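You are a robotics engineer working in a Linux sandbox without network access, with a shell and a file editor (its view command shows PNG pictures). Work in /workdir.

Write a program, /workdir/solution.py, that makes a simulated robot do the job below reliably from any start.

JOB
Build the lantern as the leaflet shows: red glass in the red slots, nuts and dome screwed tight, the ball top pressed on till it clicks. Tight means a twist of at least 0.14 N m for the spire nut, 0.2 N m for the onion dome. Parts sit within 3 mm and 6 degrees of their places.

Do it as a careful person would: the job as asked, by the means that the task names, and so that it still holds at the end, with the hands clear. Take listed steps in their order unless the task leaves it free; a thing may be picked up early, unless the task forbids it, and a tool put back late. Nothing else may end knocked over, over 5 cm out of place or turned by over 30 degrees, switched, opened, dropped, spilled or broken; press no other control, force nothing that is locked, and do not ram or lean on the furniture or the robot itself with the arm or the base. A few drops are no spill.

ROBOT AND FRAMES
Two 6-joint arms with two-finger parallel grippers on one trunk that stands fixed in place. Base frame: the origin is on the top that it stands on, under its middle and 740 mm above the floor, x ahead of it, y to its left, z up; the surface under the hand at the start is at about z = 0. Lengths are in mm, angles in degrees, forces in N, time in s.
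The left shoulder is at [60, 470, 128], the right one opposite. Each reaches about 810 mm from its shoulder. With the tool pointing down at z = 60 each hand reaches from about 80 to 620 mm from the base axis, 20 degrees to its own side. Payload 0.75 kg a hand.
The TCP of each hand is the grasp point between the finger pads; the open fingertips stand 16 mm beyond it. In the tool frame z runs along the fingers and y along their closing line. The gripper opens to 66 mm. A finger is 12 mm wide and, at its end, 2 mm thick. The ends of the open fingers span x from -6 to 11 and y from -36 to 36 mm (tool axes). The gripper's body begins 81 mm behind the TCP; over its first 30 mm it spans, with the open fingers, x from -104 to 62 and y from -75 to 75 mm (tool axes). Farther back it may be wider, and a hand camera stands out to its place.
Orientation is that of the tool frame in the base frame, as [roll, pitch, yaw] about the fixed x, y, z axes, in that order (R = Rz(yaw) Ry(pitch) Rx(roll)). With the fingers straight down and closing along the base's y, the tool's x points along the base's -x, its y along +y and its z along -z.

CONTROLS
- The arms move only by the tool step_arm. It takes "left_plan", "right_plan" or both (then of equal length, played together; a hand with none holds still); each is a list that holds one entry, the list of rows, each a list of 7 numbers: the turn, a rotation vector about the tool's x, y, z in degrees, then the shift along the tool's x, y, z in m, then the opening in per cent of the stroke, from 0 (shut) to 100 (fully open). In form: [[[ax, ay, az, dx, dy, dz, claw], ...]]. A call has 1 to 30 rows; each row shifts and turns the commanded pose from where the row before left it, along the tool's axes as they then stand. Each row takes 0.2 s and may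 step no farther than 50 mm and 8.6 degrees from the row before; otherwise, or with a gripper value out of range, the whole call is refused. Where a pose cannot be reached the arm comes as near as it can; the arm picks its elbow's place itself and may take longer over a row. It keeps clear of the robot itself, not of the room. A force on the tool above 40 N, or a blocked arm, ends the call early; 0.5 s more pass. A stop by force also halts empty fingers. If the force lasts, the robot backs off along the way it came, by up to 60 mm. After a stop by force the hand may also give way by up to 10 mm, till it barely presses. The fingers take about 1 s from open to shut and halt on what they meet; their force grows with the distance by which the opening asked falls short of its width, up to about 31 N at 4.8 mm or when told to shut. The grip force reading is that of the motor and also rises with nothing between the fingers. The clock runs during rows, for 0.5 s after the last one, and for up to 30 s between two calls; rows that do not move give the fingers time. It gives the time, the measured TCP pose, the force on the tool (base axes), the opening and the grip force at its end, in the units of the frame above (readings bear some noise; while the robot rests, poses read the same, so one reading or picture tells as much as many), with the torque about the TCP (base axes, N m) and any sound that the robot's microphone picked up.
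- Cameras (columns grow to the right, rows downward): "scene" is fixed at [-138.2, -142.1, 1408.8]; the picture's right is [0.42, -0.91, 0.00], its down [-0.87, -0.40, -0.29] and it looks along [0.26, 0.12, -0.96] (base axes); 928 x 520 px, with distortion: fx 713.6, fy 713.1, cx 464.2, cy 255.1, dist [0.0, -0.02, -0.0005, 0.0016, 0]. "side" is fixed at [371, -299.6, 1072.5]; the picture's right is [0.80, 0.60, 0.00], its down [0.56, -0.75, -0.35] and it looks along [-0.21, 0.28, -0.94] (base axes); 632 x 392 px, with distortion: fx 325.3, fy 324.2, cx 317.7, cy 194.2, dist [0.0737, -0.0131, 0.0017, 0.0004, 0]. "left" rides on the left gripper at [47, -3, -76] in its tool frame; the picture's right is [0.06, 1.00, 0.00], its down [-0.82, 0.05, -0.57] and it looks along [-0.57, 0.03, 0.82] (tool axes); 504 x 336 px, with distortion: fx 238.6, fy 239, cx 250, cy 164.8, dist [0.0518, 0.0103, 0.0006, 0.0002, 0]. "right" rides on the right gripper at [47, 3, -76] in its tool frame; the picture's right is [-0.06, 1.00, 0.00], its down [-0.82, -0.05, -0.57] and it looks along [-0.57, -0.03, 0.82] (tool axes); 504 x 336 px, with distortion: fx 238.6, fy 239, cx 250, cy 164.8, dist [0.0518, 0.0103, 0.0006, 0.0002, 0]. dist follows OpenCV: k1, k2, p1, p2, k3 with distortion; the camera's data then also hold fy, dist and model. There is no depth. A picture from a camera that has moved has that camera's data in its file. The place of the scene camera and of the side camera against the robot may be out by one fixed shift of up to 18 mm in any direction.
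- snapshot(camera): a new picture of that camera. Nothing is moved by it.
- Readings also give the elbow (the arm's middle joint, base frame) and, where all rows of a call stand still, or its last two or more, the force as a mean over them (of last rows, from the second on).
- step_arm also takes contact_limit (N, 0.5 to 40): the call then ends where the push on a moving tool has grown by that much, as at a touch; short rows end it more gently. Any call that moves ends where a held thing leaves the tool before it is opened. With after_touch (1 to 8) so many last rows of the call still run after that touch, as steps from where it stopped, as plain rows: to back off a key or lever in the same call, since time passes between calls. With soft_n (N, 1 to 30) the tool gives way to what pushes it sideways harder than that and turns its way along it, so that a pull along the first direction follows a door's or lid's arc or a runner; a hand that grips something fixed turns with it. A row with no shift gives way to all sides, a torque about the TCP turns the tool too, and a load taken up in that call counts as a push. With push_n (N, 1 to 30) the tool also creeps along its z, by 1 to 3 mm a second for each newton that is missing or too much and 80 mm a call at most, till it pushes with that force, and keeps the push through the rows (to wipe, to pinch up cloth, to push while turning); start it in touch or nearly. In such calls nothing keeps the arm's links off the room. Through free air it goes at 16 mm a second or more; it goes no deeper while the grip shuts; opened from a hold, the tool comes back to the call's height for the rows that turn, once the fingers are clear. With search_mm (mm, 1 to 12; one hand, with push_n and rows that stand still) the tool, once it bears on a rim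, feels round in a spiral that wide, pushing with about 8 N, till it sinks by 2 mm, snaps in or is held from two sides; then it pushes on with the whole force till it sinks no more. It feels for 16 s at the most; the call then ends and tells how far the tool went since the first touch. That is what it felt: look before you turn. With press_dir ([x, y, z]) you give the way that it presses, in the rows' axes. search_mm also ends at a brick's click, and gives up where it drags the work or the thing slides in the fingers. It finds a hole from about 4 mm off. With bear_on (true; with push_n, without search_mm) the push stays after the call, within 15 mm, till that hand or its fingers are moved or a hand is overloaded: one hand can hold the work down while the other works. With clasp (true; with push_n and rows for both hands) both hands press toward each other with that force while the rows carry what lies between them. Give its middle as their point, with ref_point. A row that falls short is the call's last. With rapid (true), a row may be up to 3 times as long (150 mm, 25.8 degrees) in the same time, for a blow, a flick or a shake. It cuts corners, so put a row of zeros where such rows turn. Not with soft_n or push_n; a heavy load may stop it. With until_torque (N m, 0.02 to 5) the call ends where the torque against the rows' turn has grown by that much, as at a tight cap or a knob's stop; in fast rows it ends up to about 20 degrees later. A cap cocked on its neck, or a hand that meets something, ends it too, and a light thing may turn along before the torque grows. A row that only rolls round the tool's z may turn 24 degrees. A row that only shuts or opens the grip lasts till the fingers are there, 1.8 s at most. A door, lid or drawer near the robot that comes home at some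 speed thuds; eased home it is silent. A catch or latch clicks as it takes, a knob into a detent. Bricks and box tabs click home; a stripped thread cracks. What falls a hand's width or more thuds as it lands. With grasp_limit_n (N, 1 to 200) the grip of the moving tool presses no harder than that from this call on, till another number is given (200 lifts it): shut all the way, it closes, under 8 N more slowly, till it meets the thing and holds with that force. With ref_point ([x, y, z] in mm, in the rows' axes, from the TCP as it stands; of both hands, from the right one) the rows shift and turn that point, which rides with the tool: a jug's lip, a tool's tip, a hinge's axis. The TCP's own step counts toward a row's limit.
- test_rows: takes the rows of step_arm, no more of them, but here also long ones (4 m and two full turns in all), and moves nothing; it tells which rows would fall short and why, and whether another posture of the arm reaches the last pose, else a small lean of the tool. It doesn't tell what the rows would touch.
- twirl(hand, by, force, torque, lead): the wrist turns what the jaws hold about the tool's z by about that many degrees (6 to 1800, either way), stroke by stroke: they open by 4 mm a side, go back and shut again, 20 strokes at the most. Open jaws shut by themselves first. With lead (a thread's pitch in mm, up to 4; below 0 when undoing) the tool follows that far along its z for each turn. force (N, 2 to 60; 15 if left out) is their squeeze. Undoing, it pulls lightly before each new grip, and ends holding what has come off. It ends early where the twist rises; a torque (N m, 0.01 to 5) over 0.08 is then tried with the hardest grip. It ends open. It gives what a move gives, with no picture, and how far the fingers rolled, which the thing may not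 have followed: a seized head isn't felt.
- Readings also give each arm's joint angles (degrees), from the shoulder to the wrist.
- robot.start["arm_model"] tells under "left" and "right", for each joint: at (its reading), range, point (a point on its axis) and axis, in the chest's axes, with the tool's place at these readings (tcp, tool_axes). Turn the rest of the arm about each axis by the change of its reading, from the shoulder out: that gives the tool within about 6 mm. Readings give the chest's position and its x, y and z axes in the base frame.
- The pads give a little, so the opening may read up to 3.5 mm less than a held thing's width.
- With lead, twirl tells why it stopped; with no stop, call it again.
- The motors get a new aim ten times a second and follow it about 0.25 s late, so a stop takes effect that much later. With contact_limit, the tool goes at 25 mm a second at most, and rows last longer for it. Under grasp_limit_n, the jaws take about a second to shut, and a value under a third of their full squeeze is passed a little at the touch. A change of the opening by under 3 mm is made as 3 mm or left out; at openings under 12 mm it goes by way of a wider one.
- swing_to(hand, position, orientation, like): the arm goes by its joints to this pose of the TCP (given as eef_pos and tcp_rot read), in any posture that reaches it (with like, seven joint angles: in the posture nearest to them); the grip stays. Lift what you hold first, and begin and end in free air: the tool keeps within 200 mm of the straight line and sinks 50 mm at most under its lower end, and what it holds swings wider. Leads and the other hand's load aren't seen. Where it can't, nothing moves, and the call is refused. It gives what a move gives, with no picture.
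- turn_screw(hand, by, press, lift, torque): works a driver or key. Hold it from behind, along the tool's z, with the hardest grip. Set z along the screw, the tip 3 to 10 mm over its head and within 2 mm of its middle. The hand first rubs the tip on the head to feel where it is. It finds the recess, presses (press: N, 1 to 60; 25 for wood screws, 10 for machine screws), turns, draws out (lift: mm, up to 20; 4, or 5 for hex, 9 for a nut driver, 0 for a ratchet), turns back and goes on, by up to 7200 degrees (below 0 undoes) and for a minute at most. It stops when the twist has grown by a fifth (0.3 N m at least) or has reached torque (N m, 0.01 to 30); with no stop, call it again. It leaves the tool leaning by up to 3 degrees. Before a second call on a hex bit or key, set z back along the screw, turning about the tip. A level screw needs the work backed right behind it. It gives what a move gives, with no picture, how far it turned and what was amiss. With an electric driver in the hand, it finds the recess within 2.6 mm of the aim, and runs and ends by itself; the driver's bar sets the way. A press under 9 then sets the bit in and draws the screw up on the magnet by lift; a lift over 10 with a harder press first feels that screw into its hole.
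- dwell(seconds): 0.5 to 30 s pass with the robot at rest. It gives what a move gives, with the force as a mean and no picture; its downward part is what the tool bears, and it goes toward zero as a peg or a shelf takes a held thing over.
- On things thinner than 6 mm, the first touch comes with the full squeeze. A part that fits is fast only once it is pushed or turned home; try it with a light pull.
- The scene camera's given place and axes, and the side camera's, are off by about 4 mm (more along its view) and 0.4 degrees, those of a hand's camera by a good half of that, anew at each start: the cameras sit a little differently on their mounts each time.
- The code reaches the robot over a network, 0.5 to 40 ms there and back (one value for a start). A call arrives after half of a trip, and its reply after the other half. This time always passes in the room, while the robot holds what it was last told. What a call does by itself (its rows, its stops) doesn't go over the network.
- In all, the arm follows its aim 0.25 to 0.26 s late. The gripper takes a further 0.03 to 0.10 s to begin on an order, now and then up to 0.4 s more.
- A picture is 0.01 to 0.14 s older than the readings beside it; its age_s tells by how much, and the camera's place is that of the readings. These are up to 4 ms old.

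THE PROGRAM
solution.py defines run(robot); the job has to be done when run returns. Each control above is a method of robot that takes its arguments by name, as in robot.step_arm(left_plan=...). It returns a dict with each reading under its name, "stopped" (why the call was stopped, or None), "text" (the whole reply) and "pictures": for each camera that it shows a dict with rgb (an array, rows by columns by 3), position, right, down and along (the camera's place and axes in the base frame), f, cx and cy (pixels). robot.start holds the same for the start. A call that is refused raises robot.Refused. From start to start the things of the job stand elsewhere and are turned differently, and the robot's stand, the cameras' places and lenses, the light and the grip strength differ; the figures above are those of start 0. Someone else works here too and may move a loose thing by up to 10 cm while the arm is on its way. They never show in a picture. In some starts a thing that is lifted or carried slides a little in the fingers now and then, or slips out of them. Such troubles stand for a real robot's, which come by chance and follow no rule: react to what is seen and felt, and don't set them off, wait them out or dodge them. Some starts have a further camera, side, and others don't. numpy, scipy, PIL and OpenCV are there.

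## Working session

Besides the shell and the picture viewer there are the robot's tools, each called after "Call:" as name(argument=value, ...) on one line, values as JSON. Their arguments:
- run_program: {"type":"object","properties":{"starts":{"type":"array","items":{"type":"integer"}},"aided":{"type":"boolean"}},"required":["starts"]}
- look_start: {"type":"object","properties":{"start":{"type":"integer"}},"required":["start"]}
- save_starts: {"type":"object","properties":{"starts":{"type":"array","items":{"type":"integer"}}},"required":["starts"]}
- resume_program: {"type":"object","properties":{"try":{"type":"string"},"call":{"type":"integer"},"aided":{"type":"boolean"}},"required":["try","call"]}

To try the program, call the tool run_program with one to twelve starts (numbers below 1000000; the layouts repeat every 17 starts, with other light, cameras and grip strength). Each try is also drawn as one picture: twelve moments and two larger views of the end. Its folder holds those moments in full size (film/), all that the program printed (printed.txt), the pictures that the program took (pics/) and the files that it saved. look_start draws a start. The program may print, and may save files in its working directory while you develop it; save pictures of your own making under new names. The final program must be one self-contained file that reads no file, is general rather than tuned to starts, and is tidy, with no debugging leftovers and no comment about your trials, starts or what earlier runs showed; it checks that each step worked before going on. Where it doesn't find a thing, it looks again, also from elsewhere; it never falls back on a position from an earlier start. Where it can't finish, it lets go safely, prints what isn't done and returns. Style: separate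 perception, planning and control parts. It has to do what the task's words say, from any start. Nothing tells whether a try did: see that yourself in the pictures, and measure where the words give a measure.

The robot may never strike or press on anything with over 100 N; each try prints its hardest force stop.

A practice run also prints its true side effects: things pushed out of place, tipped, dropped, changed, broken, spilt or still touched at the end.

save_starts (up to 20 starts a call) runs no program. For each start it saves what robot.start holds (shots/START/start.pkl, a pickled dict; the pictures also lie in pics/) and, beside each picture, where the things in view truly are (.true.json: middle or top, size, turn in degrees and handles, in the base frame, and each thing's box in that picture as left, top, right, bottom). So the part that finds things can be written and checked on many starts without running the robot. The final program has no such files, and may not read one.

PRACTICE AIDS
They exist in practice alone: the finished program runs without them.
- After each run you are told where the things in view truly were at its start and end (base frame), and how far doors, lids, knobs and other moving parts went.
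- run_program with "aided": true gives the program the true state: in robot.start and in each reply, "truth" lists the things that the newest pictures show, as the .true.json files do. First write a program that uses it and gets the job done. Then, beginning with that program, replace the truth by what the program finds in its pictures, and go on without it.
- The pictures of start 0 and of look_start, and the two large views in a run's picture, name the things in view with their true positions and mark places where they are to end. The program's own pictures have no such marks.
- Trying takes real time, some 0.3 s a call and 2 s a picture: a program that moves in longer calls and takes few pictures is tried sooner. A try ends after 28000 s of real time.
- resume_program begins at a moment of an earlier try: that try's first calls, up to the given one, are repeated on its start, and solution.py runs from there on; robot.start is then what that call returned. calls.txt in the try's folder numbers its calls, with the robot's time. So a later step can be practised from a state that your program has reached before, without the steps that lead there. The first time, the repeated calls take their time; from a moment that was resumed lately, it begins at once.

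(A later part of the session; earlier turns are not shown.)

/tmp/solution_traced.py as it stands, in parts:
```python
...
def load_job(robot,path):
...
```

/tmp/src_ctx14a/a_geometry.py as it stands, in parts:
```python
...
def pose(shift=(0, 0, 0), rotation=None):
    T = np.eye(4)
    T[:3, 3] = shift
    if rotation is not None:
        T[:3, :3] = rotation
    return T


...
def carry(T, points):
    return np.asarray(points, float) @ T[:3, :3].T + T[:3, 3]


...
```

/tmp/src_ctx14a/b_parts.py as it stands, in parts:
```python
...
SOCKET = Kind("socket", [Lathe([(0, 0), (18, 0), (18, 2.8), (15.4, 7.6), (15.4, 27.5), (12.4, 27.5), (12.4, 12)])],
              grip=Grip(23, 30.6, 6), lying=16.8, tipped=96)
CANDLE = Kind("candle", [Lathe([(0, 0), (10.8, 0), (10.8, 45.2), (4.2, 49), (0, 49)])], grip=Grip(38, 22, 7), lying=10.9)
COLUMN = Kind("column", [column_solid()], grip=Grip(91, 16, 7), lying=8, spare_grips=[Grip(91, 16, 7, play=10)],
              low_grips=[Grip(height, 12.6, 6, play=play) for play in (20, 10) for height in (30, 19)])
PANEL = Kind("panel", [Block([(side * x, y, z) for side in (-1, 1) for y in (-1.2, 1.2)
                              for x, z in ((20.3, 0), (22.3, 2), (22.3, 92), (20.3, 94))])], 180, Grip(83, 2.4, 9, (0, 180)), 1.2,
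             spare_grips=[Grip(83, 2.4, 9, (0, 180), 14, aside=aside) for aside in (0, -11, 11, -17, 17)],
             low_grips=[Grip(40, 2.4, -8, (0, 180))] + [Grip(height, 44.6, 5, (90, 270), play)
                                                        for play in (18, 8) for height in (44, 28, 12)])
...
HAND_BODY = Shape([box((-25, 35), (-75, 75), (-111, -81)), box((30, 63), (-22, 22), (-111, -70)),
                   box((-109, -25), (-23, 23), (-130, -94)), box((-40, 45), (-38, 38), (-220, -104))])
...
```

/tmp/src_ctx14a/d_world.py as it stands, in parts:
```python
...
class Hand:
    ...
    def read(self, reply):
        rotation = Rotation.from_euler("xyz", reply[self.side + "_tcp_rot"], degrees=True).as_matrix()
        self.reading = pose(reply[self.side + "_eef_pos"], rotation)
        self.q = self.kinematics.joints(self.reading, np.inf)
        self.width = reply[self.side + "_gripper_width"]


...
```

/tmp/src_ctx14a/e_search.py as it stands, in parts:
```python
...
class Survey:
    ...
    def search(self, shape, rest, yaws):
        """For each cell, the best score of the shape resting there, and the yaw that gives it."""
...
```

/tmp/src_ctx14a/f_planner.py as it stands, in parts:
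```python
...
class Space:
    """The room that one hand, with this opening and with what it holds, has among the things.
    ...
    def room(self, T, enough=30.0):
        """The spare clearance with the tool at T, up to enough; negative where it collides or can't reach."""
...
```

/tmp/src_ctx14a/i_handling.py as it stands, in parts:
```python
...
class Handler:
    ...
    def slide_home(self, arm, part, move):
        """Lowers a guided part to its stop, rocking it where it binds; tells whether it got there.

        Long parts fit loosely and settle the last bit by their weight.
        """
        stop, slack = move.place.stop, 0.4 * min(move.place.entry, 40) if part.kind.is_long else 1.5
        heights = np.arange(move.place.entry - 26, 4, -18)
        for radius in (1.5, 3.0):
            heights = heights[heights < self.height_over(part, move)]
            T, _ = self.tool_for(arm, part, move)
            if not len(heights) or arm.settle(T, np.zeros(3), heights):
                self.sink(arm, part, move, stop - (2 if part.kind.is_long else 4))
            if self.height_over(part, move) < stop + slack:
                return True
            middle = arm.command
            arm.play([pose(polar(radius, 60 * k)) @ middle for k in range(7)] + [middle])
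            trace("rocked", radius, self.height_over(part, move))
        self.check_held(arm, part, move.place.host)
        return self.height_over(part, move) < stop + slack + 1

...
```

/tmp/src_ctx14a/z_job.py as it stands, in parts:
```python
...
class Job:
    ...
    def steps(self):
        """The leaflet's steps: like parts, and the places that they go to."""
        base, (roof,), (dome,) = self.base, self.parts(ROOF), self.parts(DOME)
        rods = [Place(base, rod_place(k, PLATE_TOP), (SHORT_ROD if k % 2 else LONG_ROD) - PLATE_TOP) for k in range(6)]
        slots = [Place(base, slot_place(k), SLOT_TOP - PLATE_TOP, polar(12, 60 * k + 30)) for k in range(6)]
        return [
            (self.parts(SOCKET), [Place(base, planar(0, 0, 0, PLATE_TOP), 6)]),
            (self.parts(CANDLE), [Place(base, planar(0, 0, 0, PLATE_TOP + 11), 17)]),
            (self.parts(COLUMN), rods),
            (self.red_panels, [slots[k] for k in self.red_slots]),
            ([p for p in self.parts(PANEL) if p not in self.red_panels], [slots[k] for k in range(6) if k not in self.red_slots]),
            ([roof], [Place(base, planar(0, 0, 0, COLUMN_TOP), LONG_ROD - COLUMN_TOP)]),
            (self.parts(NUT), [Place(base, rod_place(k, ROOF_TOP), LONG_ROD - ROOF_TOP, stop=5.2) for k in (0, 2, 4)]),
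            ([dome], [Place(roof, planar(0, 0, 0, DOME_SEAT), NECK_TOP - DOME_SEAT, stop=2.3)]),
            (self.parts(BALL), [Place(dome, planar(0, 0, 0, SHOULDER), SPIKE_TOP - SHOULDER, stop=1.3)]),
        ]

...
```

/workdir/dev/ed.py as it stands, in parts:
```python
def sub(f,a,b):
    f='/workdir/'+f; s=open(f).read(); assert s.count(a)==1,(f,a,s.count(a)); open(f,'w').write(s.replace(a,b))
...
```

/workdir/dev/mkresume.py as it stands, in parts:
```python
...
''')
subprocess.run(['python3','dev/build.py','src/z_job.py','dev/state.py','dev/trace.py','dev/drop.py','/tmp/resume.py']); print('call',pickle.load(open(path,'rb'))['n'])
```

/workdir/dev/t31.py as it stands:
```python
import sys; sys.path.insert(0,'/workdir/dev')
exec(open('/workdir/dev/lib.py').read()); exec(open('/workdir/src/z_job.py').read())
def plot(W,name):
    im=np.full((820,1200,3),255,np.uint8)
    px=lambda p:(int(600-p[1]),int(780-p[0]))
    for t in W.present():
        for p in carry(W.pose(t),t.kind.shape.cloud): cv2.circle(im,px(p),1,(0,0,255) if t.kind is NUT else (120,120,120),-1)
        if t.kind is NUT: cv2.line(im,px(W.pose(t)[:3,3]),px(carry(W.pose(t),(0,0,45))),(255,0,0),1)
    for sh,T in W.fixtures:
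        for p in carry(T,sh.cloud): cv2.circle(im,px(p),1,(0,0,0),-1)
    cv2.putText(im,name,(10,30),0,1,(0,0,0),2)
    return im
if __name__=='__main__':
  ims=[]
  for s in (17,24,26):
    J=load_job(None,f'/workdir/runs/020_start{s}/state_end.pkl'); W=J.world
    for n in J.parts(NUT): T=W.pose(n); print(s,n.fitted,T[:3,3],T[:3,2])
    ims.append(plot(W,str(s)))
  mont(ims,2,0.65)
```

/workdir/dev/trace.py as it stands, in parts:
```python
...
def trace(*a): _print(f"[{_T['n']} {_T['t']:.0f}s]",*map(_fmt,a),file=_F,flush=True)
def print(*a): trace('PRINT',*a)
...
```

```bash
cd /workdir && cat src/g_control.py; sed -n 1,200p src/f_planner.py
```

```text
# ======================================================================================
# Control
# ======================================================================================

class Failure(Exception):
    """A step didn't work."""


class DeadEnd(Exception):
    """A step can't work, however often it is tried."""


class NoRoute(DeadEnd):
    """The planner knows no way to bring a part to a place."""


class Arm:
    """Moves one hand to true poses, by way of the estimate of its errors."""

    ROW_SHIFT, ROW_TURN = 42.0, 8.0
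    TRIM_GAIN, TRIM_LIMIT = np.array([0.7, 0.7, 0.5, 0.3, 0.3, 0.6]), np.array([8, 8, 10, 1.5, 1.5, 2])
    DROOP, FRICTION = np.array([0, 0.3, 0.34, 0, 0.08, 0]), np.array([0.11, 0.55, 0.42, 0.24, 0.2, 0.14])

    def __init__(self, robot, world, side):
        self.robot, self.world, self.side = robot, world, side
        self.hand = world.hands[side]
        self.kinematics = self.hand.kinematics
        self.opening, self.sounds = FULL_OPENING, ""
        self.command, self.reply = self.hand.reading, robot.start
        self.goal, self.sense, self.trim = self.hand.q, np.zeros(6), np.zeros(6)

    @property
    def tool(self):
        return self.world.pose(self.hand)

    @property
    def twist(self):
        """The torque against a clockwise turn of the upright tool."""
        return self.reply[self.side + "_wrist_torque"][2]

    @property
    def support(self):
        """The upward force on the tool."""
        return self.reply[self.side + "_force"][2]

    @property
    def lag(self):
        """How far the tool is above where it was sent."""
        return self.hand.reading[2, 3] - self.kinematics.forward(self.goal)[2, 3]

    def note(self, reply):
        self.reply = reply
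        self.sounds += str(reply.get("heard", ""))
        for hand in self.world.hands.values():
            hand.read(reply)
        return reply

    def resync(self):
        """Makes the pose that the arm is at its commanded one."""
        self.command, self.goal = self.hand.reading, self.hand.q
        angles = Rotation.from_matrix(self.command[:3, :3]).as_euler("xyz", degrees=True)
        try:
            self.note(self.robot.swing_to(hand=self.side, position=self.command[:3, 3].tolist(), orientation=angles.tolist()))
        except self.robot.Refused as refusal:
            print(f"The {self.side} arm can't be reset here: {refusal}")

    def aim(self, T):
        """The joints, as the motors read them, that put the tool truly at T."""
        q = self.kinematics.joints(T)
        if q is None:
            raise Failure(f"a pose is out of the {self.side} arm's reach")
        return q - self.world.joint_errors(self.hand, q)

    def send(self, poses, **options):
        """Commands one pose a row; tells whether the arm got to the last. Rows are rounded as the robot rounds them."""
        for first in range(0, len(poses), 30):
            rows = []
            for T in poses[first:first + 30]:
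                twist = to_twist(inverse(self.command) @ T)
                shift, rotation = twist[:3].round(1), twist[3:].round(2)
                self.command = self.command @ from_twist(np.r_[shift, rotation])
                rows.append([*rotation.tolist(), *(shift / 1000).tolist(), 100 * self.opening / FULL_OPENING])
            reply = self.note(self.robot.step_arm(**{self.side + "_plan": [rows]}, **options))
            if reply["stopped"] or "out of reach" in reply["text"]:
                print(f"The {self.side} arm stopped: {reply['stopped'] or 'out of reach'}")
                self.resync()
                return False
        return True

    def play(self, commands, **options):
        """Runs through commanded poses, in as many rows as it takes."""
        poses = [self.command]
        for command in commands:
            twist = to_twist(inverse(poses[-1]) @ command)
            count = 1 + int(max(np.linalg.norm(twist[:3]) / 49, np.linalg.norm(twist[3:]) / 8.5))
            poses += [poses[-1] @ from_twist(twist * k / count) for k in range(1, count + 1)]
        return self.send(poses[1:], **options)

    def led(self, way):
        """Commanded poses for a list of joints; each joint is led by as much as weight and friction hold it back."""
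        commands = []
        for q in way:
            self.sense = np.clip(self.sense + (q - self.goal) / 0.15, -1, 1)
            self.goal = q
            lead = self.sense * self.FRICTION - self.DROOP
            load = self.kinematics.sag(q)[0]
            lead[1] += 0.55 * abs(load) * self.sense[1] - 1.35 * load
            commands.append(self.kinematics.forward(np.clip(q + lead, JOINT_LOW - 3, JOINT_HIGH + 3)))
        return commands

    def relax(self):
        """Starts the next move from where the arm is, so that it no longer presses on anything."""
        self.goal, self.trim = self.hand.q, np.zeros(6)

    def follow(self, path, still=0):
        """Goes along straight lines between sets of true joints."""
        way = [self.hand.q]
        for q in path[1:]:
            start, goal = way[-1], self.aim(self.kinematics.forward(q))
            poses = [self.kinematics.forward(start + share * (goal - start)) for share in np.linspace(0, 1, 9)]
            steps = np.array([to_twist(inverse(a) @ b) for a, b in zip(poses, poses[1:])])
            count = 1 + int(8 * max(np.linalg.norm(steps[:, :3], axis=1).max() / self.ROW_SHIFT,
                                    np.linalg.norm(steps[:, 3:], axis=1).max() / self.ROW_TURN))
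            way += [start + (goal - start) * k / count for k in range(1, count + 1)]
        if len(way) > 1:
            way.insert(-1, 0.25 * way[-2] + 0.75 * way[-1])
            self.relax()
            commands = self.led(way[1:])
            if not self.play(commands + commands[-1:] * still):
                raise Failure(f"the {self.side} arm was stopped on its way")

    def travel(self, T, opening=None, still=1):
        """Goes to a pose on a way that is clear of everything."""
        wide = max(self.opening, opening or 0)
        space = Space(self.world, self.hand, self.hand.width if self.world.children(self.hand) else wide)
        goal = space.joints(T)
        path = None if goal is None else space.path(self.kinematics.joints(self.tool, np.inf), goal)
        if path is None:
            raise Failure(f"the {self.side} arm has no clear way")
        self.opening = opening or self.opening
        if effort(path[0], goal) > 0.5:
            self.world.change_posture(self.hand)
        self.follow(path, still)

    def shift(self, shifts, speed=60.0):
        """Goes straight through poses that are shifted from the present one, as far as the arm reaches."""
        start, space, points = self.tool, Space(self.world, self.hand, self.hand.width), [np.zeros(3)]
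        for shift in shifts:
            points += list(np.linspace(points[-1], shift, 2 + int(np.linalg.norm(shift - points[-1]) / speed / 0.2))[1:])
        poses = list(itertools.takewhile(lambda T: space.joints(T) is not None, (pose(p) @ start for p in points[1:])))
        self.relax()
        return not poses or self.play(self.led([self.aim(T) for T in poses]))

    def rise(self, height):
        return self.shift([-height * DOWN])

    def error(self, T, point):
        """How far a point that rides on the tool, and the tool's turn, are from where the pose T has them."""
        tool = self.tool
        return np.r_[carry(tool, point) - carry(T, point), to_twist(pose(rotation=tool[:3, :3] @ T[:3, :3].T))[3:]]

    def lower(self, T, point, speed=30.0, **options):
        """Goes straight to T, trimmed about a point on the tool by what earlier moves fell short of."""
        centre, start = carry(T, point), self.kinematics.forward(self.goal)
        goal = self.kinematics.forward(self.aim(pose(centre) @ from_twist(self.trim) @ pose(-centre) @ T))
        twist = to_twist(inverse(start) @ goal)
        count = 1 + int(np.linalg.norm(twist[:3]) / speed / 0.2)
        way = [self.kinematics.joints(start @ from_twist(twist * k / count), np.inf) for k in range(1, count + 1)]
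        return self.play(self.led(way), **options)

    def settle(self, T, point, heights, tolerance=(np.inf, np.inf, np.inf)):
        """Comes down over T through these heights, trimming away the error of the point at each.

        It goes on in a few small steps till the errors sideways, in height and in yaw are within the tolerance.
        Tells whether the way down was free.
        """
        for k, height in enumerate([*heights, *(heights[-1] - 0.4 * np.arange(1, 5))]):
            lag = self.lag
            if not self.lower(lifted(T, height), point):
                raise Failure(f"the {self.side} arm was stopped on its way down")
            error = self.error(lifted(T, max(height, heights[-1])), point)
            trace("settle", height, error, self.trim)
            if error[2] > 8 and self.lag > lag + 2.5:
                return False
            if k >= len(heights) - 1 and np.all(np.abs([np.hypot(*error[:2]), error[2], error[5]]) < tolerance):
                break
            self.trim = np.clip(self.trim - error * self.TRIM_GAIN, -self.TRIM_LIMIT, self.TRIM_LIMIT)
        return True

    def grip(self, opening):
        self.opening = opening
        if not self.play([self.command] * (1 if opening else 2)):
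            self.play([self.command] * 2)

    def release(self, grip):
        """Stops pressing and opens just enough to be clear of a part."""
        self.relax()
        self.opening = min(max(grip.release, 0 if self.opening else self.hand.width + 8), FULL_OPENING)
        self.play(self.led([self.goal] * 3))

    def push(self, force, shift=None):
        """Pushes straight down for two seconds, and then along a level shift if one is given."""
        shifts = [np.zeros(3)] * 10 + ([] if shift is None else list(np.outer(np.linspace(0.05, 1, 20), shift)))
        if self.send([pose(s) @ self.command for s in shifts], push_n=force, press_dir=(DOWN @ self.tool[:3, :3]).tolist()):
            self.resync()

    def roll(self, angle):
        """Turns the wrist's last joint to this angle."""
        change = angle - self.kinematics.joints(self.command, np.inf)[5]
        self.goal = np.r_[self.goal[:5], angle]
        steps = np.linspace(0, change, 2 + int(abs(change) / 23.5))[1:]
        if not self.send([self.command @ turn(2, step) for step in steps]):
            raise Failure(f"the {self.side} wrist was stopped")

    def view(self):
        return View(self.world.hands.values(), self.hand, self.robot.snapshot(camera=self.side)["pictures"][self.side])

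# ======================================================================================
# Planning
# ======================================================================================

JOINT_LOW = np.array([-140, -45, 19, -110, 10, -171])
JOINT_HIGH = np.array([140, 79, 150, 110, 122, 171])
BODY_MARGIN, FINGER_MARGIN = 7.0, 1.5
PARKED = np.array([0, -8, 78, 0, 110, 0.0])
DOWN = np.array([0, 0, -1.0])
HOVER = 45.0


def pointing(direction, tilt, roll):
    """The tool pointing down, tilted towards a heading and rolled."""
    return turn(2, direction) @ turn(1, 180 - tilt) @ turn(2, roll)


def hand_blocks(opening):
    """The solids of a hand in the tool frame, each with its shift and the margin that it has to keep."""
    fingers = [(block, np.array([0, side * opening / 2, 0]), FINGER_MARGIN if block.weight else 4.0)
               for side, shape in FINGERS.items() for block in shape.solids]
    return fingers + [(block, np.zeros(3), BODY_MARGIN) for block in HAND_BODY.solids]


class Space:
    """The room that one hand, with this opening and with what it holds, has among the things.

    hands are those that count, if not both as they stand; with a sweep, they are free to go down by that much.
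    A hand that is grasping needs the gap between its fingers free, too.
    """

    def __init__(self, world, hand, opening, without=(), hands=None, sweep=0.0, grasping=False):
        self.world, self.hand = world, hand
        blocks = hand_blocks(opening)
        load = [t for t in world.present(without) if hand in lineage(t)]
        for thing in load:
            shape = thing.kind.shape
            blocks.append((box(*zip(shape.low, shape.high)).moved(world.relative(thing, hand)), np.zeros(3), 2.0))
        self.corners = np.vstack([b.corners + at for b, at, _ in blocks])
        self.margins = np.concatenate([[margin if margin > FINGER_MARGIN else -9] * len(b.corners) for b, _, margin in blocks])
        if grasping:
            blocks.append((Block([(x, side * opening / 3, z - 2) for x, _, z in BLADE for side in (-1, 1)]), np.zeros(3), 3.5))
        self.planes = np.vstack([np.c_[b.planes[:, :3], b.planes[:, 3] - b.planes[:, :3] @ at - margin] for b, at, margin in blocks])
        self.first_plane = np.cumsum([0] + [len(b.planes) for b, _, _ in blocks])[:-1]
        clouds = [world.cloud([*without, *load])]
        self.floor = 0.0 if load else world.floor()
        for other in world.hands.values() if hands is None else hands:
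            if other is not hand:
                elbow, wrist, tool = other.kinematics.frames(other.q)
                parts = [carry(tool, HAND_BODY.cloud)]
                parts += [carry(tool, shape.cloud + (0, side * other.width / 2, 0)) for side, shape in FINGERS.items()]
                parts += [np.linspace(elbow[:3, 3], wrist[:3, 3], 12) + 45 * d for d in np.vstack([np.eye(3), -np.eye(3)])]
                clouds += [np.vstack(parts)[::2] + depth * DOWN for depth in np.linspace(0, sweep, 1 + int(sweep / 25))]
        self.cloud = np.vstack(clouds).astype(np.float32)

    def joints(self, T):
        q = self.hand.kinematics.joints(T)
        if q is not None:
            reading = q - self.world.joint_errors(self.hand, q)
            clear_of_wall = self.hand.kinematics.elbow_back(q)[1] > self.world.right_wall + 45
            if clear_of_wall and np.all((reading > JOINT_LOW) & (reading < JOINT_HIGH)):
                return q
        return None

    def room(self, T, enough=30.0):
        """The spare clearance with the tool at T, up to enough; negative where it collides or can't reach."""
        q = self.joints(T)
        if q is None:
            return -np.inf
        elbow, wrist = [frame[:3, 3] for frame in self.hand.kinematics.frames(q)[:2]]
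        corners = carry(T, self.corners)
        spare = min(enough, np.min(corners[:, 2] - self.margins) - self.floor,
                    corners[:, 1].min() - self.world.right_wall - 5, self.world.far_wall - 5 - corners[:, 0].max())
        if corners[:, 2].min() < -0.5:
            spare = min(spare, -1.0)
        if spare < min(enough - 1, 0):
            return spare
        reach = max(enough, 0) + BODY_MARGIN
        near = self.cloud[self.cloud[:, 2] > corners[:, 2].min() - reach]
        local = (near - T[:3, 3]) @ T[:3, :3]
        local = local[np.all((local > self.corners.min(axis=0) - reach) & (local < self.corners.max(axis=0) + reach), axis=1)]
        if len(local):
            spare = min(spare, np.maximum.reduceat(self.planes[:, :3] @ local.T + self.planes[:, 3:], self.first_plane).min())
        high = near[near[:, 2] > min(wrist[2], elbow[2]) - 43 - reach] - wrist
        if len(high):
            along = np.clip(high @ unit(elbow - wrist), 0, np.linalg.norm(elbow - wrist))
            spare = min(spare, np.linalg.norm(high - np.outer(along, unit(elbow - wrist)), axis=1).min() - 48)
        return spare

    def clear(self, a, b, spare):
        """Whether the straight way between two sets of joints keeps this clearance."""
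        count = 2 + int(np.max(np.abs(b - a) * (9, 9, 8, 4, 4, 2)) / 14)
        shares = np.linspace(0, 1, count)[1:]
        return all(self.room(self.hand.kinematics.forward(a + share * (b - a)), spare + 1) >= spare
                   for share in sorted(shares, key=lambda s: abs(s - 0.5)))

    def exits(self, q, spare):
        """Joints higher up that are reached from q on a clear way; the tool leans or draws in where it is short of reach."""
        T = self.hand.kinematics.forward(q)
        inward = unit((self.hand.kinematics.shoulder - T[:3, 3]) * (1, 1, 0))
        here = self.room(T)
        need = min(spare, here - 1.5) if np.isfinite(here) else -np.inf
        found = [(q, need)]
        for height in (25, 50, 90, 140, 200):
            for lean, pull in ((0, 0), (7, 0), (14, 0), (0, 40), (22, 0), (22, 40), (0, 100), (22, 100), (22, 170)):
                rotation = from_twist(np.r_[0, 0, 0, lean * np.cross(inward, DOWN)])[:3, :3] @ T[:3, :3]
                option = self.joints(pose(T[:3, 3] + pull * inward - height * DOWN, rotation))
                if option is not None and self.clear(q, option, need):
                    found.append((option, spare))
                    break
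        trace_exits(spare, here, found)
        return found

    def path(self, start, goal):
        """A list of joints from start to goal along which the hand stays clear, or None."""
        middle = np.array([(start[0] + goal[0]) / 2, 0, 85, 0, 95, (start[5] + goal[5]) / 2])
        drawn_in = [np.array([q[0], 4, 76, 0, 100, q[5]]) for q in (start, goal)]
        off_the_pole = np.outer((8, 18), (np.sign(self.hand.kinematics.shoulder[1]), 0, 0, 0, 0, 0))
        if self.clear(start, goal, 20):
            return [start, goal]
        for spare in (25.0, 15.0, 6.0, 1.0):
            ways = [([start, a, *via, b, goal], min(need1, need2) if not via and min(need1, need2) > max(spare - 6, 0) else spare)
                    for (a, need1), (b, need2) in itertools.product(self.exits(start, spare), self.exits(goal, spare))
                    for via in ([], [middle], drawn_in, *zip(a + off_the_pole, b + off_the_pole))]
            for points, need in sorted(ways, key=lambda way: sum(effort(a, b) for a, b in zip(way[0], way[0][1:]))):
                if all(self.clear(a, b, need) for a, b in zip(points[1:], points[2:-1])):
                    return [start] + [b for a, b in zip(points, points[1:]) if b is not a]
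        return None


def effort(a, b):
    """About how many seconds the way between two sets of joints takes."""
    return np.max(np.abs(b - a) / (22, 25, 25, 40, 40, 40))


def strain(q):
    """A penalty for joints near the ends of their ranges."""
    return np.sum(np.maximum(1 - np.minimum(q - JOINT_LOW, JOINT_HIGH - q) / (10, 10, 14, 15, 15, 12), 0) ** 2)


def viewpoint(space, point, distance, slant, unlike=(), without=(), roll=None, radius=12.0):
    """A tool pose from which the camera sees what is within a radius of a point, about slant degrees off the vertical.

    Directions that differ from those from the points in unlike are preferred.
    """
    world, hand = space.world, space.hand
    sights = [(-0.35, 0)] if roll is not None or radius > 35 else [(-0.33, 0), (-0.25, -0.5), (-0.25, 0.5)]
    rolls = [roll] if roll is not None else [hand.q[5], *range(-150, 151, 50)]
    leans = [(0, 0), *itertools.product(range(0, 360, 45), (15, 30, 45))]
    outward, options = heading(point - hand.kinematics.shoulder), []
    for (direction, tilt), angle, sight in itertools.product(leans, rolls, sights):
        T = pointing(outward + direction, tilt, angle + direction)
        ray = T[:3, :3] @ unit(np.array([*sight, 1]))
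        T[:3, 3] = point - distance * ray - T[:3, :3] @ hand.camera.rest[:3, 3]
        q = space.joints(T) if carry(T, space.corners)[:, 2].min() > max(space.floor + 6, OVER_SHORT_PARTS) else None
        if q is not None:
            similar = sum(max(0, 1 - angle_between(ray, point - other) / 45) for other in unlike)
            options.append((effort(hand.q, q) / 2 + 2 * strain(q) + abs(angle_between(ray, DOWN) - slant) / 12 + 4 * similar, T))
    others = world.solids(without=without, but=hand)
    probes = point + np.vstack([np.zeros(3), -12 * DOWN, radius * np.eye(3)[:2], -radius * np.eye(3)[:2]])
    best, least = None, np.inf
    for cost, T in sorted(options, key=lambda option: option[0])[:200]:
        if cost < least and space.room(T, 16) >= 15:
            back = inverse(T @ hand.camera.rest)
            cost += 12 * covered([(shape, back @ at) for shape, at in others], carry(back, probes), 0.95).mean()
            best, least = (T, cost) if cost < least else (best, least)
    return best


class Place:
    """Where a part can sit: at a pose on a host, or on the table if that is None.

    entry is the height over it at which the part starts to be guided, and stop that from which it has to be screwed or
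    pressed home. A part that can't come from straight above comes from aside, which is a shift in the host's axes.
    A place in the air has a holder: the hand that holds the part there, in the posture that it then has.
    """

    def __init__(self, host, rest, entry=0.0, aside=(0, 0, 0), stop=0.0, holder=None):
        self.host, self.rest, self.entry, self.aside, self.stop = host, rest, entry, np.array(aside, float), stop
        self.holder = holder

    def pose(self, world):
        return world.pose(self.host) @ self.rest

    def way(self, world):
        """The shifts from the seat by which a part leaves it."""
        aside, up = world.pose(self.host)[:3, :3] @ self.aside, -DOWN
        if self.aside.any():
            return [(self.entry + 8) * up, aside + (self.entry + 10) * up, 2 * aside + (self.entry + 35) * up]
        return [(self.entry + 25) * up]


def is_upright(T):
    return T[2, 2] > 0.8


def approach_cost(space, T, shifts):
    """The cost of coming to a tool pose by way of its shifted copies, and the joints there."""
    ends = [space.joints(pose(shift) @ T) for shift in [np.zeros(3), *shifts]]
```

```bash
cd /workdir && export OMP_NUM_THREADS=1 OPENBLAS_NUM_THREADS=1 && cat > dev/t62.py <<'E'
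exec(open('/workdir/dev/t31.py').read().split("\nif __name__")[0])
run=sys.argv[1]; a,b=map(int,sys.argv[2:4]); side=sys.argv[4]
for n,name,k,o in pickle.load(open(f'/workdir/runs/{run}/log.pkl','rb')):
    if a<=n<=b:
        print(n,name,o['t'],o[side+'_eef_pos'],o[side+'_tcp_rot'],'F',o[side+'_force'],'T',o[side+'_wrist_torque'],o[side+'_joint angles'])
        if len(sys.argv)>5 and n==int(sys.argv[5]): print(np.array(k[side+'_plan'][0])[:8]*[1,1,1,1e3,1e3,1e3,1])
E
python3 dev/t62.py 036_start63 171 178 right 175; cat >> dev/t63.py <<'E'
exec(open('/workdir/dev/t31.py').read().split("\nif __name__")[0])
J=load_job(None,'/workdir/runs/036_start63/state_trouble176.pkl'); W=J.world
h=W.hands['right']; T=W.pose(h); print(T, h.q, W.hands['left'].q, W.pose(W.hands['left'])[:3,3])
sp=Space(W,h,h.width); print(sp.room(T))
im=plot(W,'x'); px=lambda p:(int(600-p[1]),int(780-p[0]))
for p in carry(T,HAND_BODY.cloud): cv2.circle(im,px(p),1,(0,160,0),-1)
cv2.imwrite('/tmp/a.png',im)
E
python3 dev/t63.py
```

```text
171 step_arm 307.1 [399.8, 22.3, 24.6] [168.7, 6.2, -116.9] F [-21.1, -27.1, -2.2] T [0.3, -0.14, -0.06] [51.3, 57.4, 0.0, 36.5, 12.5, 82.5, -13.8]
172 step_arm 307.9 [399.9, 22.5, 22.4] [168.6, 6.1, -117.3] F [-2.0, -3.0, 8.1] T [-0.53, 0.14, 0.03] [51.3, 57.6, 0.0, 36.5, 12.5, 82.4, -13.4]
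173 step_arm 309.2 [400.3, 23.0, 21.3] [168.7, 6.2, -117.3] F [-7.2, -9.6, 3.9] T [-0.11, 0.21, 0.04] [51.3, 57.7, 0.0, 36.5, 12.4, 82.2, -13.3]
174 step_arm 310.5 [400.0, 20.9, 50.8] [168.9, 5.6, -116.9] F [13.2, 15.8, -1.5] T [-0.16, 0.17, 0.06] [51.3, 57.4, 0.0, 31.5, 12.0, 88.0, -12.4]
175 step_arm 311.6 [401.1, 22.2, 75.9] [169.5, 8.3, -117.1] F [-13.7, -18.1, -5.2] T [0.27, -0.09, -0.04] [51.3, 53.8, 0.0, 33.8, 11.9, 86.5, -12.5]
[[  0.41  -3.34  -0.81  -4.8    6.1  -33.8    0.  ]
 [  0.41  -3.42  -0.77  -6.6    5.9  -33.6    0.  ]
 [  0.53  -3.39  -0.65  -6.7    5.8  -33.5    0.  ]
 [  0.54  -3.37  -0.67  -6.7    5.8  -33.4    0.  ]
 [ -0.48   1.77  -7.76   8.9   17.    -2.8    0.  ]
 [ -0.71   1.63  -7.58   8.3   16.2   -3.1    0.  ]
 [ -1.     1.47  -7.58   7.1   17.6   -2.7    0.  ]
 [ -1.14   1.37  -7.6    6.    18.4   -2.1    0.  ]]
176 swing_to 312.4 [400.2, 20.9, 68.2] [169.4, 7.6, -117.2] F [4.8, 8.2, 4.4] T [-0.32, 0.17, 0.06] [51.3, 54.0, 0.0, 34.7, 11.9, 86.1, -12.5]
177 step_arm 313.1 [399.6, 20.8, 74.4] [169.3, 7.3, -117.2] F [-17.8, -22.3, -7.3] T [0.33, -0.15, -0.01] [51.4, 54.5, 0.0, 32.6, 11.9, 88.0, -12.0]
178 step_arm 318.8 [142.6, -128.5, 49.8] [-180.0, 10.7, 1.4] F [0.1, 2.9, 6.4] T [-0.29, 0.05, 0.08] [70.8, 10.5, 0.0, 113.2, 11.4, 60.7, -116.7]
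[[ -0.46  -0.89  -0.06 397.7 ]
 [ -0.88   0.44   0.2   29.29]
 [ -0.15   0.14  -0.98  66.81]
 [  0.     0.     0.     1.  ]] [ 51.33  65.28  23.41  11.92  86.07 -12.45] [ -1.29  -8.24  77.44   2.45 108.8    0.2 ] [299.04 470.9  336.82]
19.262707612352116
```

View /tmp/a.png

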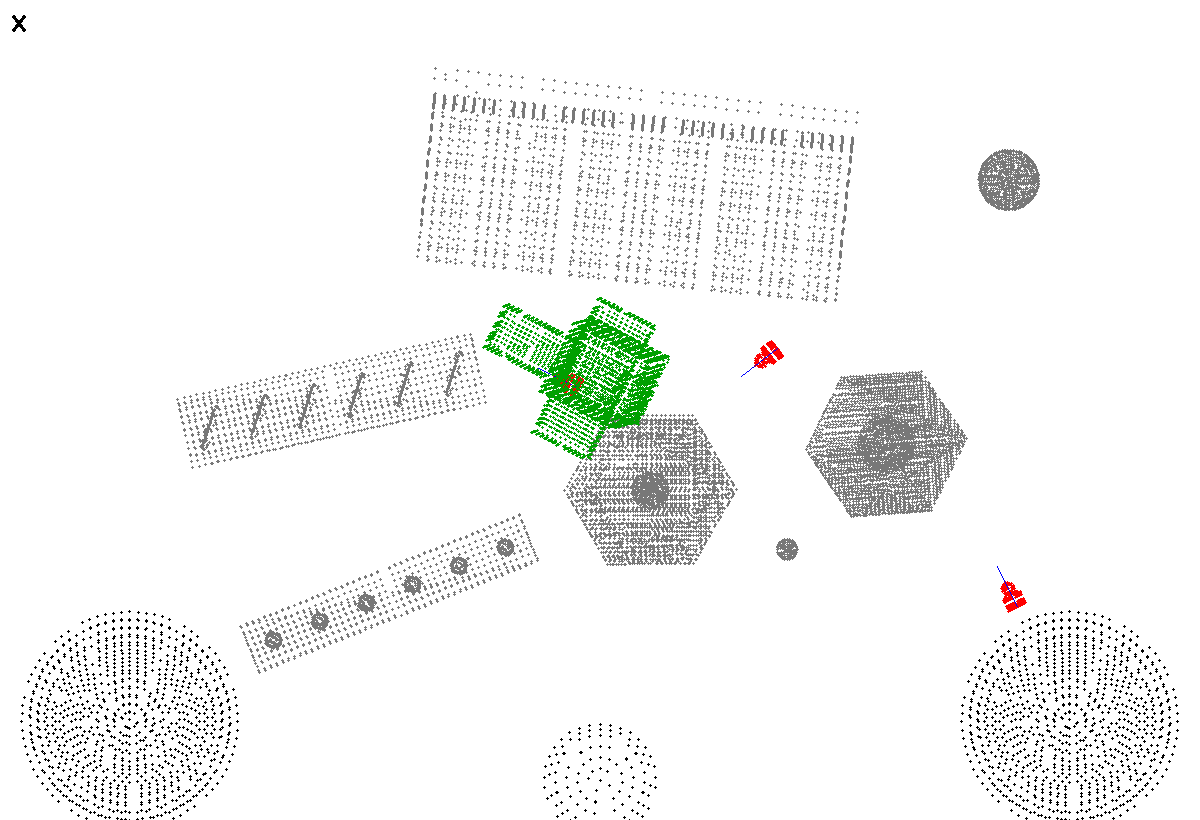

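```bash
cd /workdir && cat > dev/seg.sh <<'E'
#!/bin/bash
# seg.sh RUN FROM TO [exclude]
awk -F'[][ ]' -v a=$2 -v b=$3 '$2>=a && $2<=b' /workdir/runs/$1/trace.txt | grep -v "${4:-\] fit\|review\|CHECKP}" | cut -c1-${5:-170}
E
chmod +x dev/seg.sh; grep -n "DONE 1 \|DONE 2 " runs/036_start65/trace.txt | cut -c1-100; dev/seg.sh 036_start65 105 320 "\] fit\|review\|CHECKP\|settle" | head -80
```

```text
134:[129 244s] DONE 1 socket [268.1  -33.47  31.24] 
501:[421 549s] DONE 2 candle [268.2  -33.26  54.78] 
[109 220s] gripped socket 29.60 32.30 [6.2, 0.8, 7.8]
[110 221s] lifted 29.60 [ 523.5  -345.55   33.14]
[113 228s] held 29.60 [ 0.2  -0.47  0.2   0.03 -0.44 -0.  ]
[121 235s] sink 0 reached 2.53 [-0.24  0.75  2.53  0.31  0.18  0.04] [1.7, 4.7, 4.6]
[122 236s] sink -4.00 reached 1.52 [0.08 0.41 5.52 0.41 0.16 0.03] [2.9, 10.2, 13.2]
[123 238s] rocked 1.50 1.51
[124 239s] sink -4.00 reached 1.51 [0.11 0.43 5.51 0.6  0.11 0.02] [-5.7, -9.1, 6.8]
[125 241s] rocked 3.00 1.41
[126 241s] held 29.60 [ 0.16 -0.6   0.28 -0.08 -0.5   0.01]
[129 244s] placed socket [ 0.09 -0.29  1.73  0.08 -0.33 -0.  ]
[129 244s] DONE 1 socket [268.1  -33.47  31.24] 
[129 244s] move candle right 3.14 tilt 0.00 grip 38 22 7 direct True [267.81 -33.41  26.76]
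[140 256s] gripped candle 20.70 33.30 [-16.9, -14.5, -0.4]
[141 258s] lifted 20.70 [ 463.51 -114.74   33.98]
[144 262s] held 20.70 [ 0.98  0.48  2.16 -0.24  0.36 -0.  ]
[149 267s] sink 11 reached 11.22 [-0.13  1.16  0.22  0.07 -0.26 -0.08] [3.5, 3.1, 6.7]
[150 268s] sink -4.00 reached 2.31 [-0.55  1.67  6.31  0.46 -0.37 -0.16] [5.1, 8.2, 18.5]
[151 270s] rocked 1.50 2.39
[152 271s] sink -4.00 reached 2.39 [-0.24  1.69  6.39  0.5  -0.5  -0.27] [0.1, -1.4, 14.8]
[153 273s] rocked 3.00 2.38
[154 273s] held 20.70 [ 0.64  0.02  2.58 -0.84  0.96 -0.  ]
[157 288s] watcher [-154.13   87.74  131.87] [-0.48 -0.87 -0.  ]
[160 288s] held 20.70 [ 0.52 -0.06  2.48 -0.85  1.02  0.  ]
[164 292s] sink 11 reached 10.39 [ 0.61 -0.46 -0.61  0.17 -0.08  0.1 ] [2.2, 4.4, 5.3]
[165 294s] sink -4.00 reached 2.55 [ 0.97  0.03  6.55  0.56 -0.41  0.02] [3.0, 8.5, 17.4]
[166 296s] rocked 1.50 2.54
[167 296s] sink -4.00 reached 2.54 [ 0.9   0.63  6.54  0.82 -0.54 -0.1 ] [-3.5, -4.1, 11.8]
[168 299s] rocked 3.00 2.53
[170 299s] held 20.70 [ 0.3  -0.33  2.54 -1.35  1.67 -0.  ]
[174 301s] held 20.70 [ 0.24 -0.34  2.41 -1.5   1.75 -0.  ]
[181 307s] sink 11 reached 13.26 [ 0.33  1.18  2.26  0.3   0.16 -0.06] [1.5, 4.4, 6.3]
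[182 308s] sink 7 reached 9.36 [ 0.47  1.07  2.36  0.3   0.15 -0.08] [0.3, 4.2, 6.9]
[183 309s] sink -4.00 reached 2.75 [ 0.7   1.    6.75  0.2   0.19 -0.12] [2.4, 3.5, 14.7]
[184 311s] rocked 1.50 2.74
[185 312s] sink -4.00 reached 2.74 [ 0.81  1.44  6.74  0.65 -0.04 -0.14] [1.2, 1.8, 13.5]
[186 314s] rocked 3.00 2.72
[188 314s] held 20.70 [-0.25 -0.92  2.74 -2.11  2.32 -0.  ]
[192 317s] held 20.70 [-0.07 -0.69  2.4  -1.88  2.13 -0.  ]
[196 321s] sink 11 reached 19.22 [ 2.1   5.72  8.22  1.03 -0.52  0.01] [5.3, 11.6, 17.0]
[197 321s] sink 7 reached 19.11 [ 2.76  6.64 12.11  1.57 -0.79 -0.02] [6.7, 10.6, 18.1]
[199 330s] watcher [-23.9  231.18 144.81] [-0.48 -0.88 -0.  ]
[202 331s] held 20.70 [ 0.38 -0.57  1.83 -1.9   2.27 -0.  ]
[210 337s] sink 11 reached 15.77 [ 1.58  1.69  4.77  0.41 -0.12 -0.55] [0.4, 3.5, 6.4]
[211 338s] sink 7 reached 11.27 [ 0.78  1.22  4.27  0.32 -0.09 -0.48] [1.9, 4.1, 5.9]
[212 339s] sink -4.00 reached 2.27 [ 1.07  0.71  6.27  0.31 -0.1  -0.54] [4.0, 8.8, 14.8]
[213 341s] rocked 1.50 2.36
[214 342s] sink -4.00 reached 2.38 [ 1.15  1.13  6.38  0.45 -0.06 -0.54] [-1.7, -2.3, 8.5]
[215 344s] rocked 3.00 2.37
[217 344s] held 20.70 [-0.16 -0.67  2.11 -2.    2.42 -0.01]
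[221 347s] held 20.70 [-0.04 -0.69  2.07 -2.07  2.41 -0.01]
[228 353s] sink 11 reached 12.93 [-1.    1.18  1.93  0.37  0.44 -0.07] [1.1, 3.6, 5.1]
[229 354s] sink -4.00 reached 2.31 [ 0.94  1.02  6.31  0.4   0.28 -0.14] [4.9, 7.7, 17.3]
[230 356s] rocked 1.50 2.39
[231 357s] sink -4.00 reached 2.39 [ 0.87  1.17  6.39  0.85  0.06 -0.17] [-1.2, -2.9, 9.7]
[232 359s] rocked 3.00 2.39
[234 359s] held 20.70 [-0.54 -1.32  2.49 -2.83  3.03 -0.02]
[238 362s] held 20.70 [-0.18 -1.08  2.36 -2.55  2.74 -0.02]
[244 367s] sink 11 reached 13.01 [ 1.13 -0.28  2.01  0.03 -0.05 -0.03] [0.8, 1.4, 5.6]
[245 368s] sink 7 reached 9.31 [ 1.07 -0.59  2.31  0.02 -0.05 -0.05] [0.5, 2.3, 5.8]
[246 369s] sink -4.00 reached 2.61 [ 0.95  1.21  6.61  0.34 -0.12 -0.01] [2.7, 9.2, 16.3]
[247 371s] rocked 1.50 2.60
[248 372s] sink -4.00 reached 2.60 [ 0.93  1.44  6.6   0.51 -0.21 -0.12] [-1.0, 0.3, 12.8]
[249 374s] rocked 3.00 2.62
[251 374s] held 20.70 [-1.11 -1.6   2.54 -3.23  3.85 -0.04]
[253 383s] watcher [-166.99   87.77  111.24] [-0.47 -0.88 -0.  ]
[256 384s] held 20.70 [-0.67 -1.43  2.41 -3.12  3.16 -0.05]
[260 388s] sink 11 reached 13.51 [ 0.5   1.49  2.51  0.34 -0.08 -0.51] [2.9, 4.6, 6.4]
[261 389s] sink 7 reached 9.61 [ 0.59  1.25  2.61  0.42 -0.13 -0.54] [3.3, 4.9, 6.7]
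[262 390s] sink -4.00 reached 2.21 [ 0.02  0.54  6.21  0.32 -0.1  -0.58] [2.9, 6.7, 15.9]
[263 392s] rocked 1.50 2.29
[264 393s] sink -4.00 reached 2.29 [ 0.18  0.73  6.29  0.46 -0.27 -0.6 ] [2.0, 1.2, 15.2]
[265 395s] rocked 3.00 2.34
[267 395s] held 20.70 [-0.69 -1.49  2.95 -3.05  3.13 -0.05]
[271 398s] held 20.70 [-1.07 -1.76  2.67 -3.45  3.5  -0.06]
[275 402s] sink 11 reached 18.69 [ 2.6   0.62  7.69  0.76 -0.47 -0.08] [4.4, 8.7, 16.7]
[276 402s] sink 7 reached 18.68 [ 3.07  1.7  11.68  1.12 -0.65 -0.1 ] [4.1, 8.7, 19.7]
[277 403s] PRINT Trouble: the candle doesn't go into its place.
[277 403s] TROUBLE the candle doesn't go into its place [273.18 -30.35  80.15] ['insert'] 
[282 411s] held 20.70 [-1.38 -2.24  2.98 -4.18  4.09 -0.06]
[290 417s] sink 11 reached 13.16 [ 0.48  0.9   2.16  0.37 -0.03 -0.08] [-0.3, 3.8, 6.3]
```

```bash
cd /workdir && python3 - <<'E'
import re,collections,glob,numpy as np
R=collections.defaultdict(list); P=collections.defaultdict(list)
for f in sorted(glob.glob('runs/036_start*/trace.txt')+glob.glob('runs/033_start*/trace.txt')):
    kind=None; first=True; last=None
    for l in open(f):
        m=re.search(r'\] move (\w+) .* direct (\w+)',l)
        if m: kind=m[1]+('' if m[2]=='True' else '_st'); last=None
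        m=re.search(r'\] sink (\S+) reached (\S+)',l)
        if m: last=float(m[2])
        m=re.search(r'\] (DONE|placed|run|push)',l)
        if m and last is not None: R[kind,f[5:8]].append(last); last=None
for k,v in sorted(R.items()): print(k,len(v),np.percentile(v,[0,25,50,75,100]).round(1))
E
grep -c "rocked" runs/036_start*/trace.txt
```

```text
('ball', '033') 7 [-1.4  1.2  1.5  2.   2.7]
('ball', '036') 9 [-1.8  0.7  1.2  1.4  1.8]
('candle', '033') 8 [-1.3 -1.  -0.8 -0.3  1.2]
('candle', '036') 8 [1.7 1.9 2.1 2.4 2.4]
('candle_st', '033') 1 [-1.5 -1.5 -1.5 -1.5 -1.5]
('column', '033') 48 [-1.2 -0.4  0.3  0.8  3.9]
('column', '036') 48 [-2.7 -0.9 -0.4  0.2  2.1]
('dome', '033') 7 [1.6 2.3 3.1 3.2 3.3]
('dome', '036') 8 [1.4 2.6 2.7 2.9 3.3]
('dome_st', '033') 2 [0.9 1.1 1.2 1.3 1.4]
('nut', '033') 21 [5.7 6.1 6.4 6.6 7. ]
('nut', '036') 24 [5.3 5.9 6.5 6.7 7.6]
('nut_st', '033') 34 [-2.7 -0.5  0.4  1.3  3.9]
('nut_st', '036') 36 [-2.1 -1.1  0.8  1.3  4.2]
('panel', '033') 43 [-1.4 -0.4  0.2  1.5  3.4]
('panel', '036') 48 [-1.5 -0.5  0.   1.   3.2]
('panel_st', '033') 9 [-0.8  0.   0.3  0.6  2.6]
('panel_st', '036') 8 [-0.9 -0.6 -0.3  0.1  1.2]
('roof', '033') 7 [-1.2 -0.7 -0.5 -0.2 -0. ]
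('roof', '036') 8 [-1.2 -1.  -0.7 -0.6  0.8]
('socket', '033') 8 [0.4 0.8 0.9 1.3 1.5]
('socket', '036') 8 [1.  1.  1.3 1.4 1.5]
runs/036_start60/trace.txt:16
runs/036_start61/trace.txt:7
runs/036_start62/trace.txt:8
runs/036_start63/trace.txt:6
runs/036_start64/trace.txt:10
runs/036_start65/trace.txt:32
runs/036_start66/trace.txt:4
runs/036_start67/trace.txt:12
```

```bash
cd /workdir && python3 - <<'E'
exec(open('/workdir/dev/ed.py').read())
sub('src/b_parts.py','(10.8, 0), (10.8, 45.2), (4.2, 49), (0, 49)','(10.9, 0), (10.9, 46), (4.3, 50), (0, 50)')
sub('src/z_job.py','PLATE_TOP + 11), 17)','PLATE_TOP + 12), 16)')
sub('src/i_handling.py','''        Long parts fit loosely and settle the last bit by their weight.
        """
        stop, slack = move.place.stop, 0.4 * min(move.place.entry, 40) if part.kind.is_long else 1.5
''','''        Parts that fit loosely settle the last bit by their weight.
        """
        stop, loose = move.place.stop, part.kind in (SOCKET, CANDLE, COLUMN, PANEL)
        slack = 0.4 * min(move.place.entry, 40) if loose else 1.5
''')
E
dev/seg.sh 036_start60 1175 1262 "\] fit\|review\|CHECKP\|settle" | head -50; echo; dev/seg.sh 036_start63 440 475 "\] fit 4.. [bc]\|review\|CHECKP\|settle" | head -40;
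```

```text
[1175 1418s] DONE 19 dome [205.68  36.25 162.99] 
[1175 1418s] move ball right 3.19 tilt 10.00 grip 12 20 7 direct True [205.79  36.35 182.99]
[1183 1428s] gripped ball 18.30 27.10 [3.3, 5.2, 9.3]
[1184 1429s] lifted 18.30 [ 285.72 -105.47   33.08]
[1187 1433s] held 18.30 [ 0.04  0.13  0.92 -0.75  0.3  -0.01]
[1191 1437s] sink 1.80 reached 5.71 [ 0.63 -0.31  3.91  0.18  0.04  0.12] [5.9, 23.7, 10.9]
[1192 1438s] sink -2.20 reached 4.60 [-0.04  0.33  6.8   0.58 -0.02  0.2 ] [6.1, 23.5, 10.3]
[1193 1438s] sink -2.70 reached 4.39 [-0.11  0.44  7.09  0.88 -0.07  0.18] [6.6, 24.1, 10.4]
[1194 1440s] rocked 1.50 4.38
[1195 1441s] sink -2.70 reached 4.48 [-0.3   0.11  7.18  1.07 -0.1   0.17] [2.4, 9.4, 1.5]
[1196 1443s] rocked 3.00 5.77
[1197 1443s] held 18.30 [ 1.18  2.06  1.26  8.3  -4.98 -0.02]
[1199 1448s] watcher [141.85  88.63  51.82] [-0.26 -0.97 -0.  ]
[1202 1449s] held 16.80 [ 2.35  1.69  2.61  9.49 -5.98 -0.04]
[1202 1449s] PRINT Trouble: a pose is out of the right arm's reach.
[1203 1453s] PRINT Trouble: the right arm has no clear way.
[1203 1453s] TROUBLE the right arm has no clear way [204.04  22.87 187.49] ['insert', 'bring', '_travel2', 'travel'] 
[1203 1453s] tight exit 25.00 -inf 6
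[1206 1458s] held 16.50 [ 2.55  2.32  2.78 10.19 -6.36 -0.04]
[1211 1461s] sink -2 reached -1.77 [-0.3  -1.33  0.23 -0.19 -0.05  0.12] [-1.8, -3.3, 6.2]
[1220 1472s] patches [(0.99, (286.0), (-102.0))]
[1224 1481s] identify [ 286.46 -102.5    10.  ] [('ball', (1.6), 1), ('ball', (1.38), 0), ('nut', (1.2), 1)]
[1224 1481s] placed ball [-0.02  0.04 -0.13  0.01 -0.05  0.01]
[1224 1481s] move ball right 3.01 tilt 10.00 grip 12 20 7 direct True [205.68  35.78 183.05]
[1232 1492s] gripped ball 18.30 26.50 [2.4, 1.9, 9.5]
[1233 1493s] lifted 18.30 [ 284.27 -102.39   32.83]
[1236 1497s] held 18.30 [ 0.17  0.25  0.33 -0.19  0.51  0.01]
[1241 1501s] sink 1.80 reached 5.40 [-0.46 -0.28  3.6   0.65 -0.23 -0.13] [6.6, 24.1, 10.2]
[1242 1502s] sink -2.20 reached 4.37 [-0.62  0.51  6.57  1.14 -0.31 -0.06] [6.9, 22.7, 10.7]
[1243 1503s] sink -2.70 reached 4.27 [-0.61  0.54  6.97  1.24 -0.33 -0.06] [6.4, 23.7, 11.7]
[1244 1505s] rocked 1.50 3.96
[1245 1506s] sink -2.70 reached 4.17 [-1.22 -0.66  6.87  1.25 -0.33  0.03] [-0.5, -1.4, -5.3]
[1246 1508s] rocked 3.00 6.96
[1247 1508s] held 18.30 [ 1.68  1.12 -0.24  1.76 -2.62  0.02]
[1249 1513s] watcher [144.55  88.82  50.36] [-0.27 -0.96 -0.  ]
[1252 1513s] held 18.30 [ 1.6   0.57  1.06  3.91 -7.34 -0.07]
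[1260 1520s] sink 1.80 reached 1.28 [-0.66  1.26 -0.52 -0.22  0.01  0.32] [8.7, 32.6, 9.9]
[1261 1521s] sink -2.70 reached 1.32 [-0.76  1.08  4.02  0.37 -0.09  0.28] [7.8, 30.4, 12.3]

[440 613s] fit 440 panel match 0.83 n 114 cost 1.30 d [ 0.28 -0.26  0.28 -0.06  0.25 -0.23]
[440 613s] held 1.30 [ 0.23 -0.18  0.24 -0.05  0.25 -0.17]
[443 615s] fit 443 panel match 0.90 n 57 cost 1.27 d [ 0.63  0.05  0.57  0.03 -0.03 -0.11]
[443 615s] held 1.30 [ 0.81 -0.13  0.76 -0.03  0.21 -0.25]
[451 622s] sink 4.00 reached 8.34 [ 0.39  0.14  4.34 -0.19 -0.12  0.19] [13.2, -21.0, 3.2]
[452 622s] sink 0.00 reached 2.44 [ 0.52  1.19  2.44 -0.09 -0.12  0.23] [2.7, -5.7, -1.3]
[453 623s] sink -2.00 reached 0.32 [ 0.8   0.55  2.32 -0.19 -0.22  0.28] [9.2, -15.6, 3.1]
[454 623s] across [ 0.36 -0.75  0.3 ]
[458 627s] fit 458 panel match 0.88 n 49 cost 1.37 d [ 0.59  3.74 -1.06 -0.09 -0.72 -0.56] LOOSE
[458 627s] PRINT Trouble: the panel is not where it was put.
[458 627s] TROUBLE the panel is not where it was put [340.14 -49.46  62.65] ['check_placed'] 
[464 641s] fit 462 panel match 0.87 n 72 cost 2.58 d [ 0.17 -0.73 -0.88 -2.16 -0.45  0.07]
[464 641s] fit 464 panel match 0.84 n 79 cost 3.51 d [ 0.32  0.85  0.31  0.16 -0.06 -0.03]
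[464 641s] fit 462 panel match 0.89 n 70 cost 0.67 d [-0.04 -0.6  -0.19 -0.2  -0.06  0.19]
[464 641s] fit 464 panel match 0.85 n 78 cost 1.77 d [ 0.24  1.19 -0.45  0.17 -0.04 -0.25]
[465 645s] DONE 10 panel [341.78 -49.21  62.65] 
[465 645s] move panel left 3.57 tilt 0.00 grip 83 2.40 9 direct True [262.77  -3.22  16.71]
[467 648s] fit 467 panel rack match 0.79 n 420 cost 0.27 d [-0.19  0.06 -0.15 -0.04  0.04  0.02]
[467 648s] fit 467 panel match 0.87 n 113 cost 1.03 d [-0.29 -0.18 -0.01  2.38  0.09 -0.02]
[470 651s] fit 470 panel rack match 0.79 n 407 cost 0.46 d [ 0.04 -0.03 -0.25 -0.04 -0.02 -0.01]
[470 651s] fit 470 panel match 0.89 n 142 cost 0.46 d [ 0.    0.08 -0.03  0.09 -0.05 -0.12]
```

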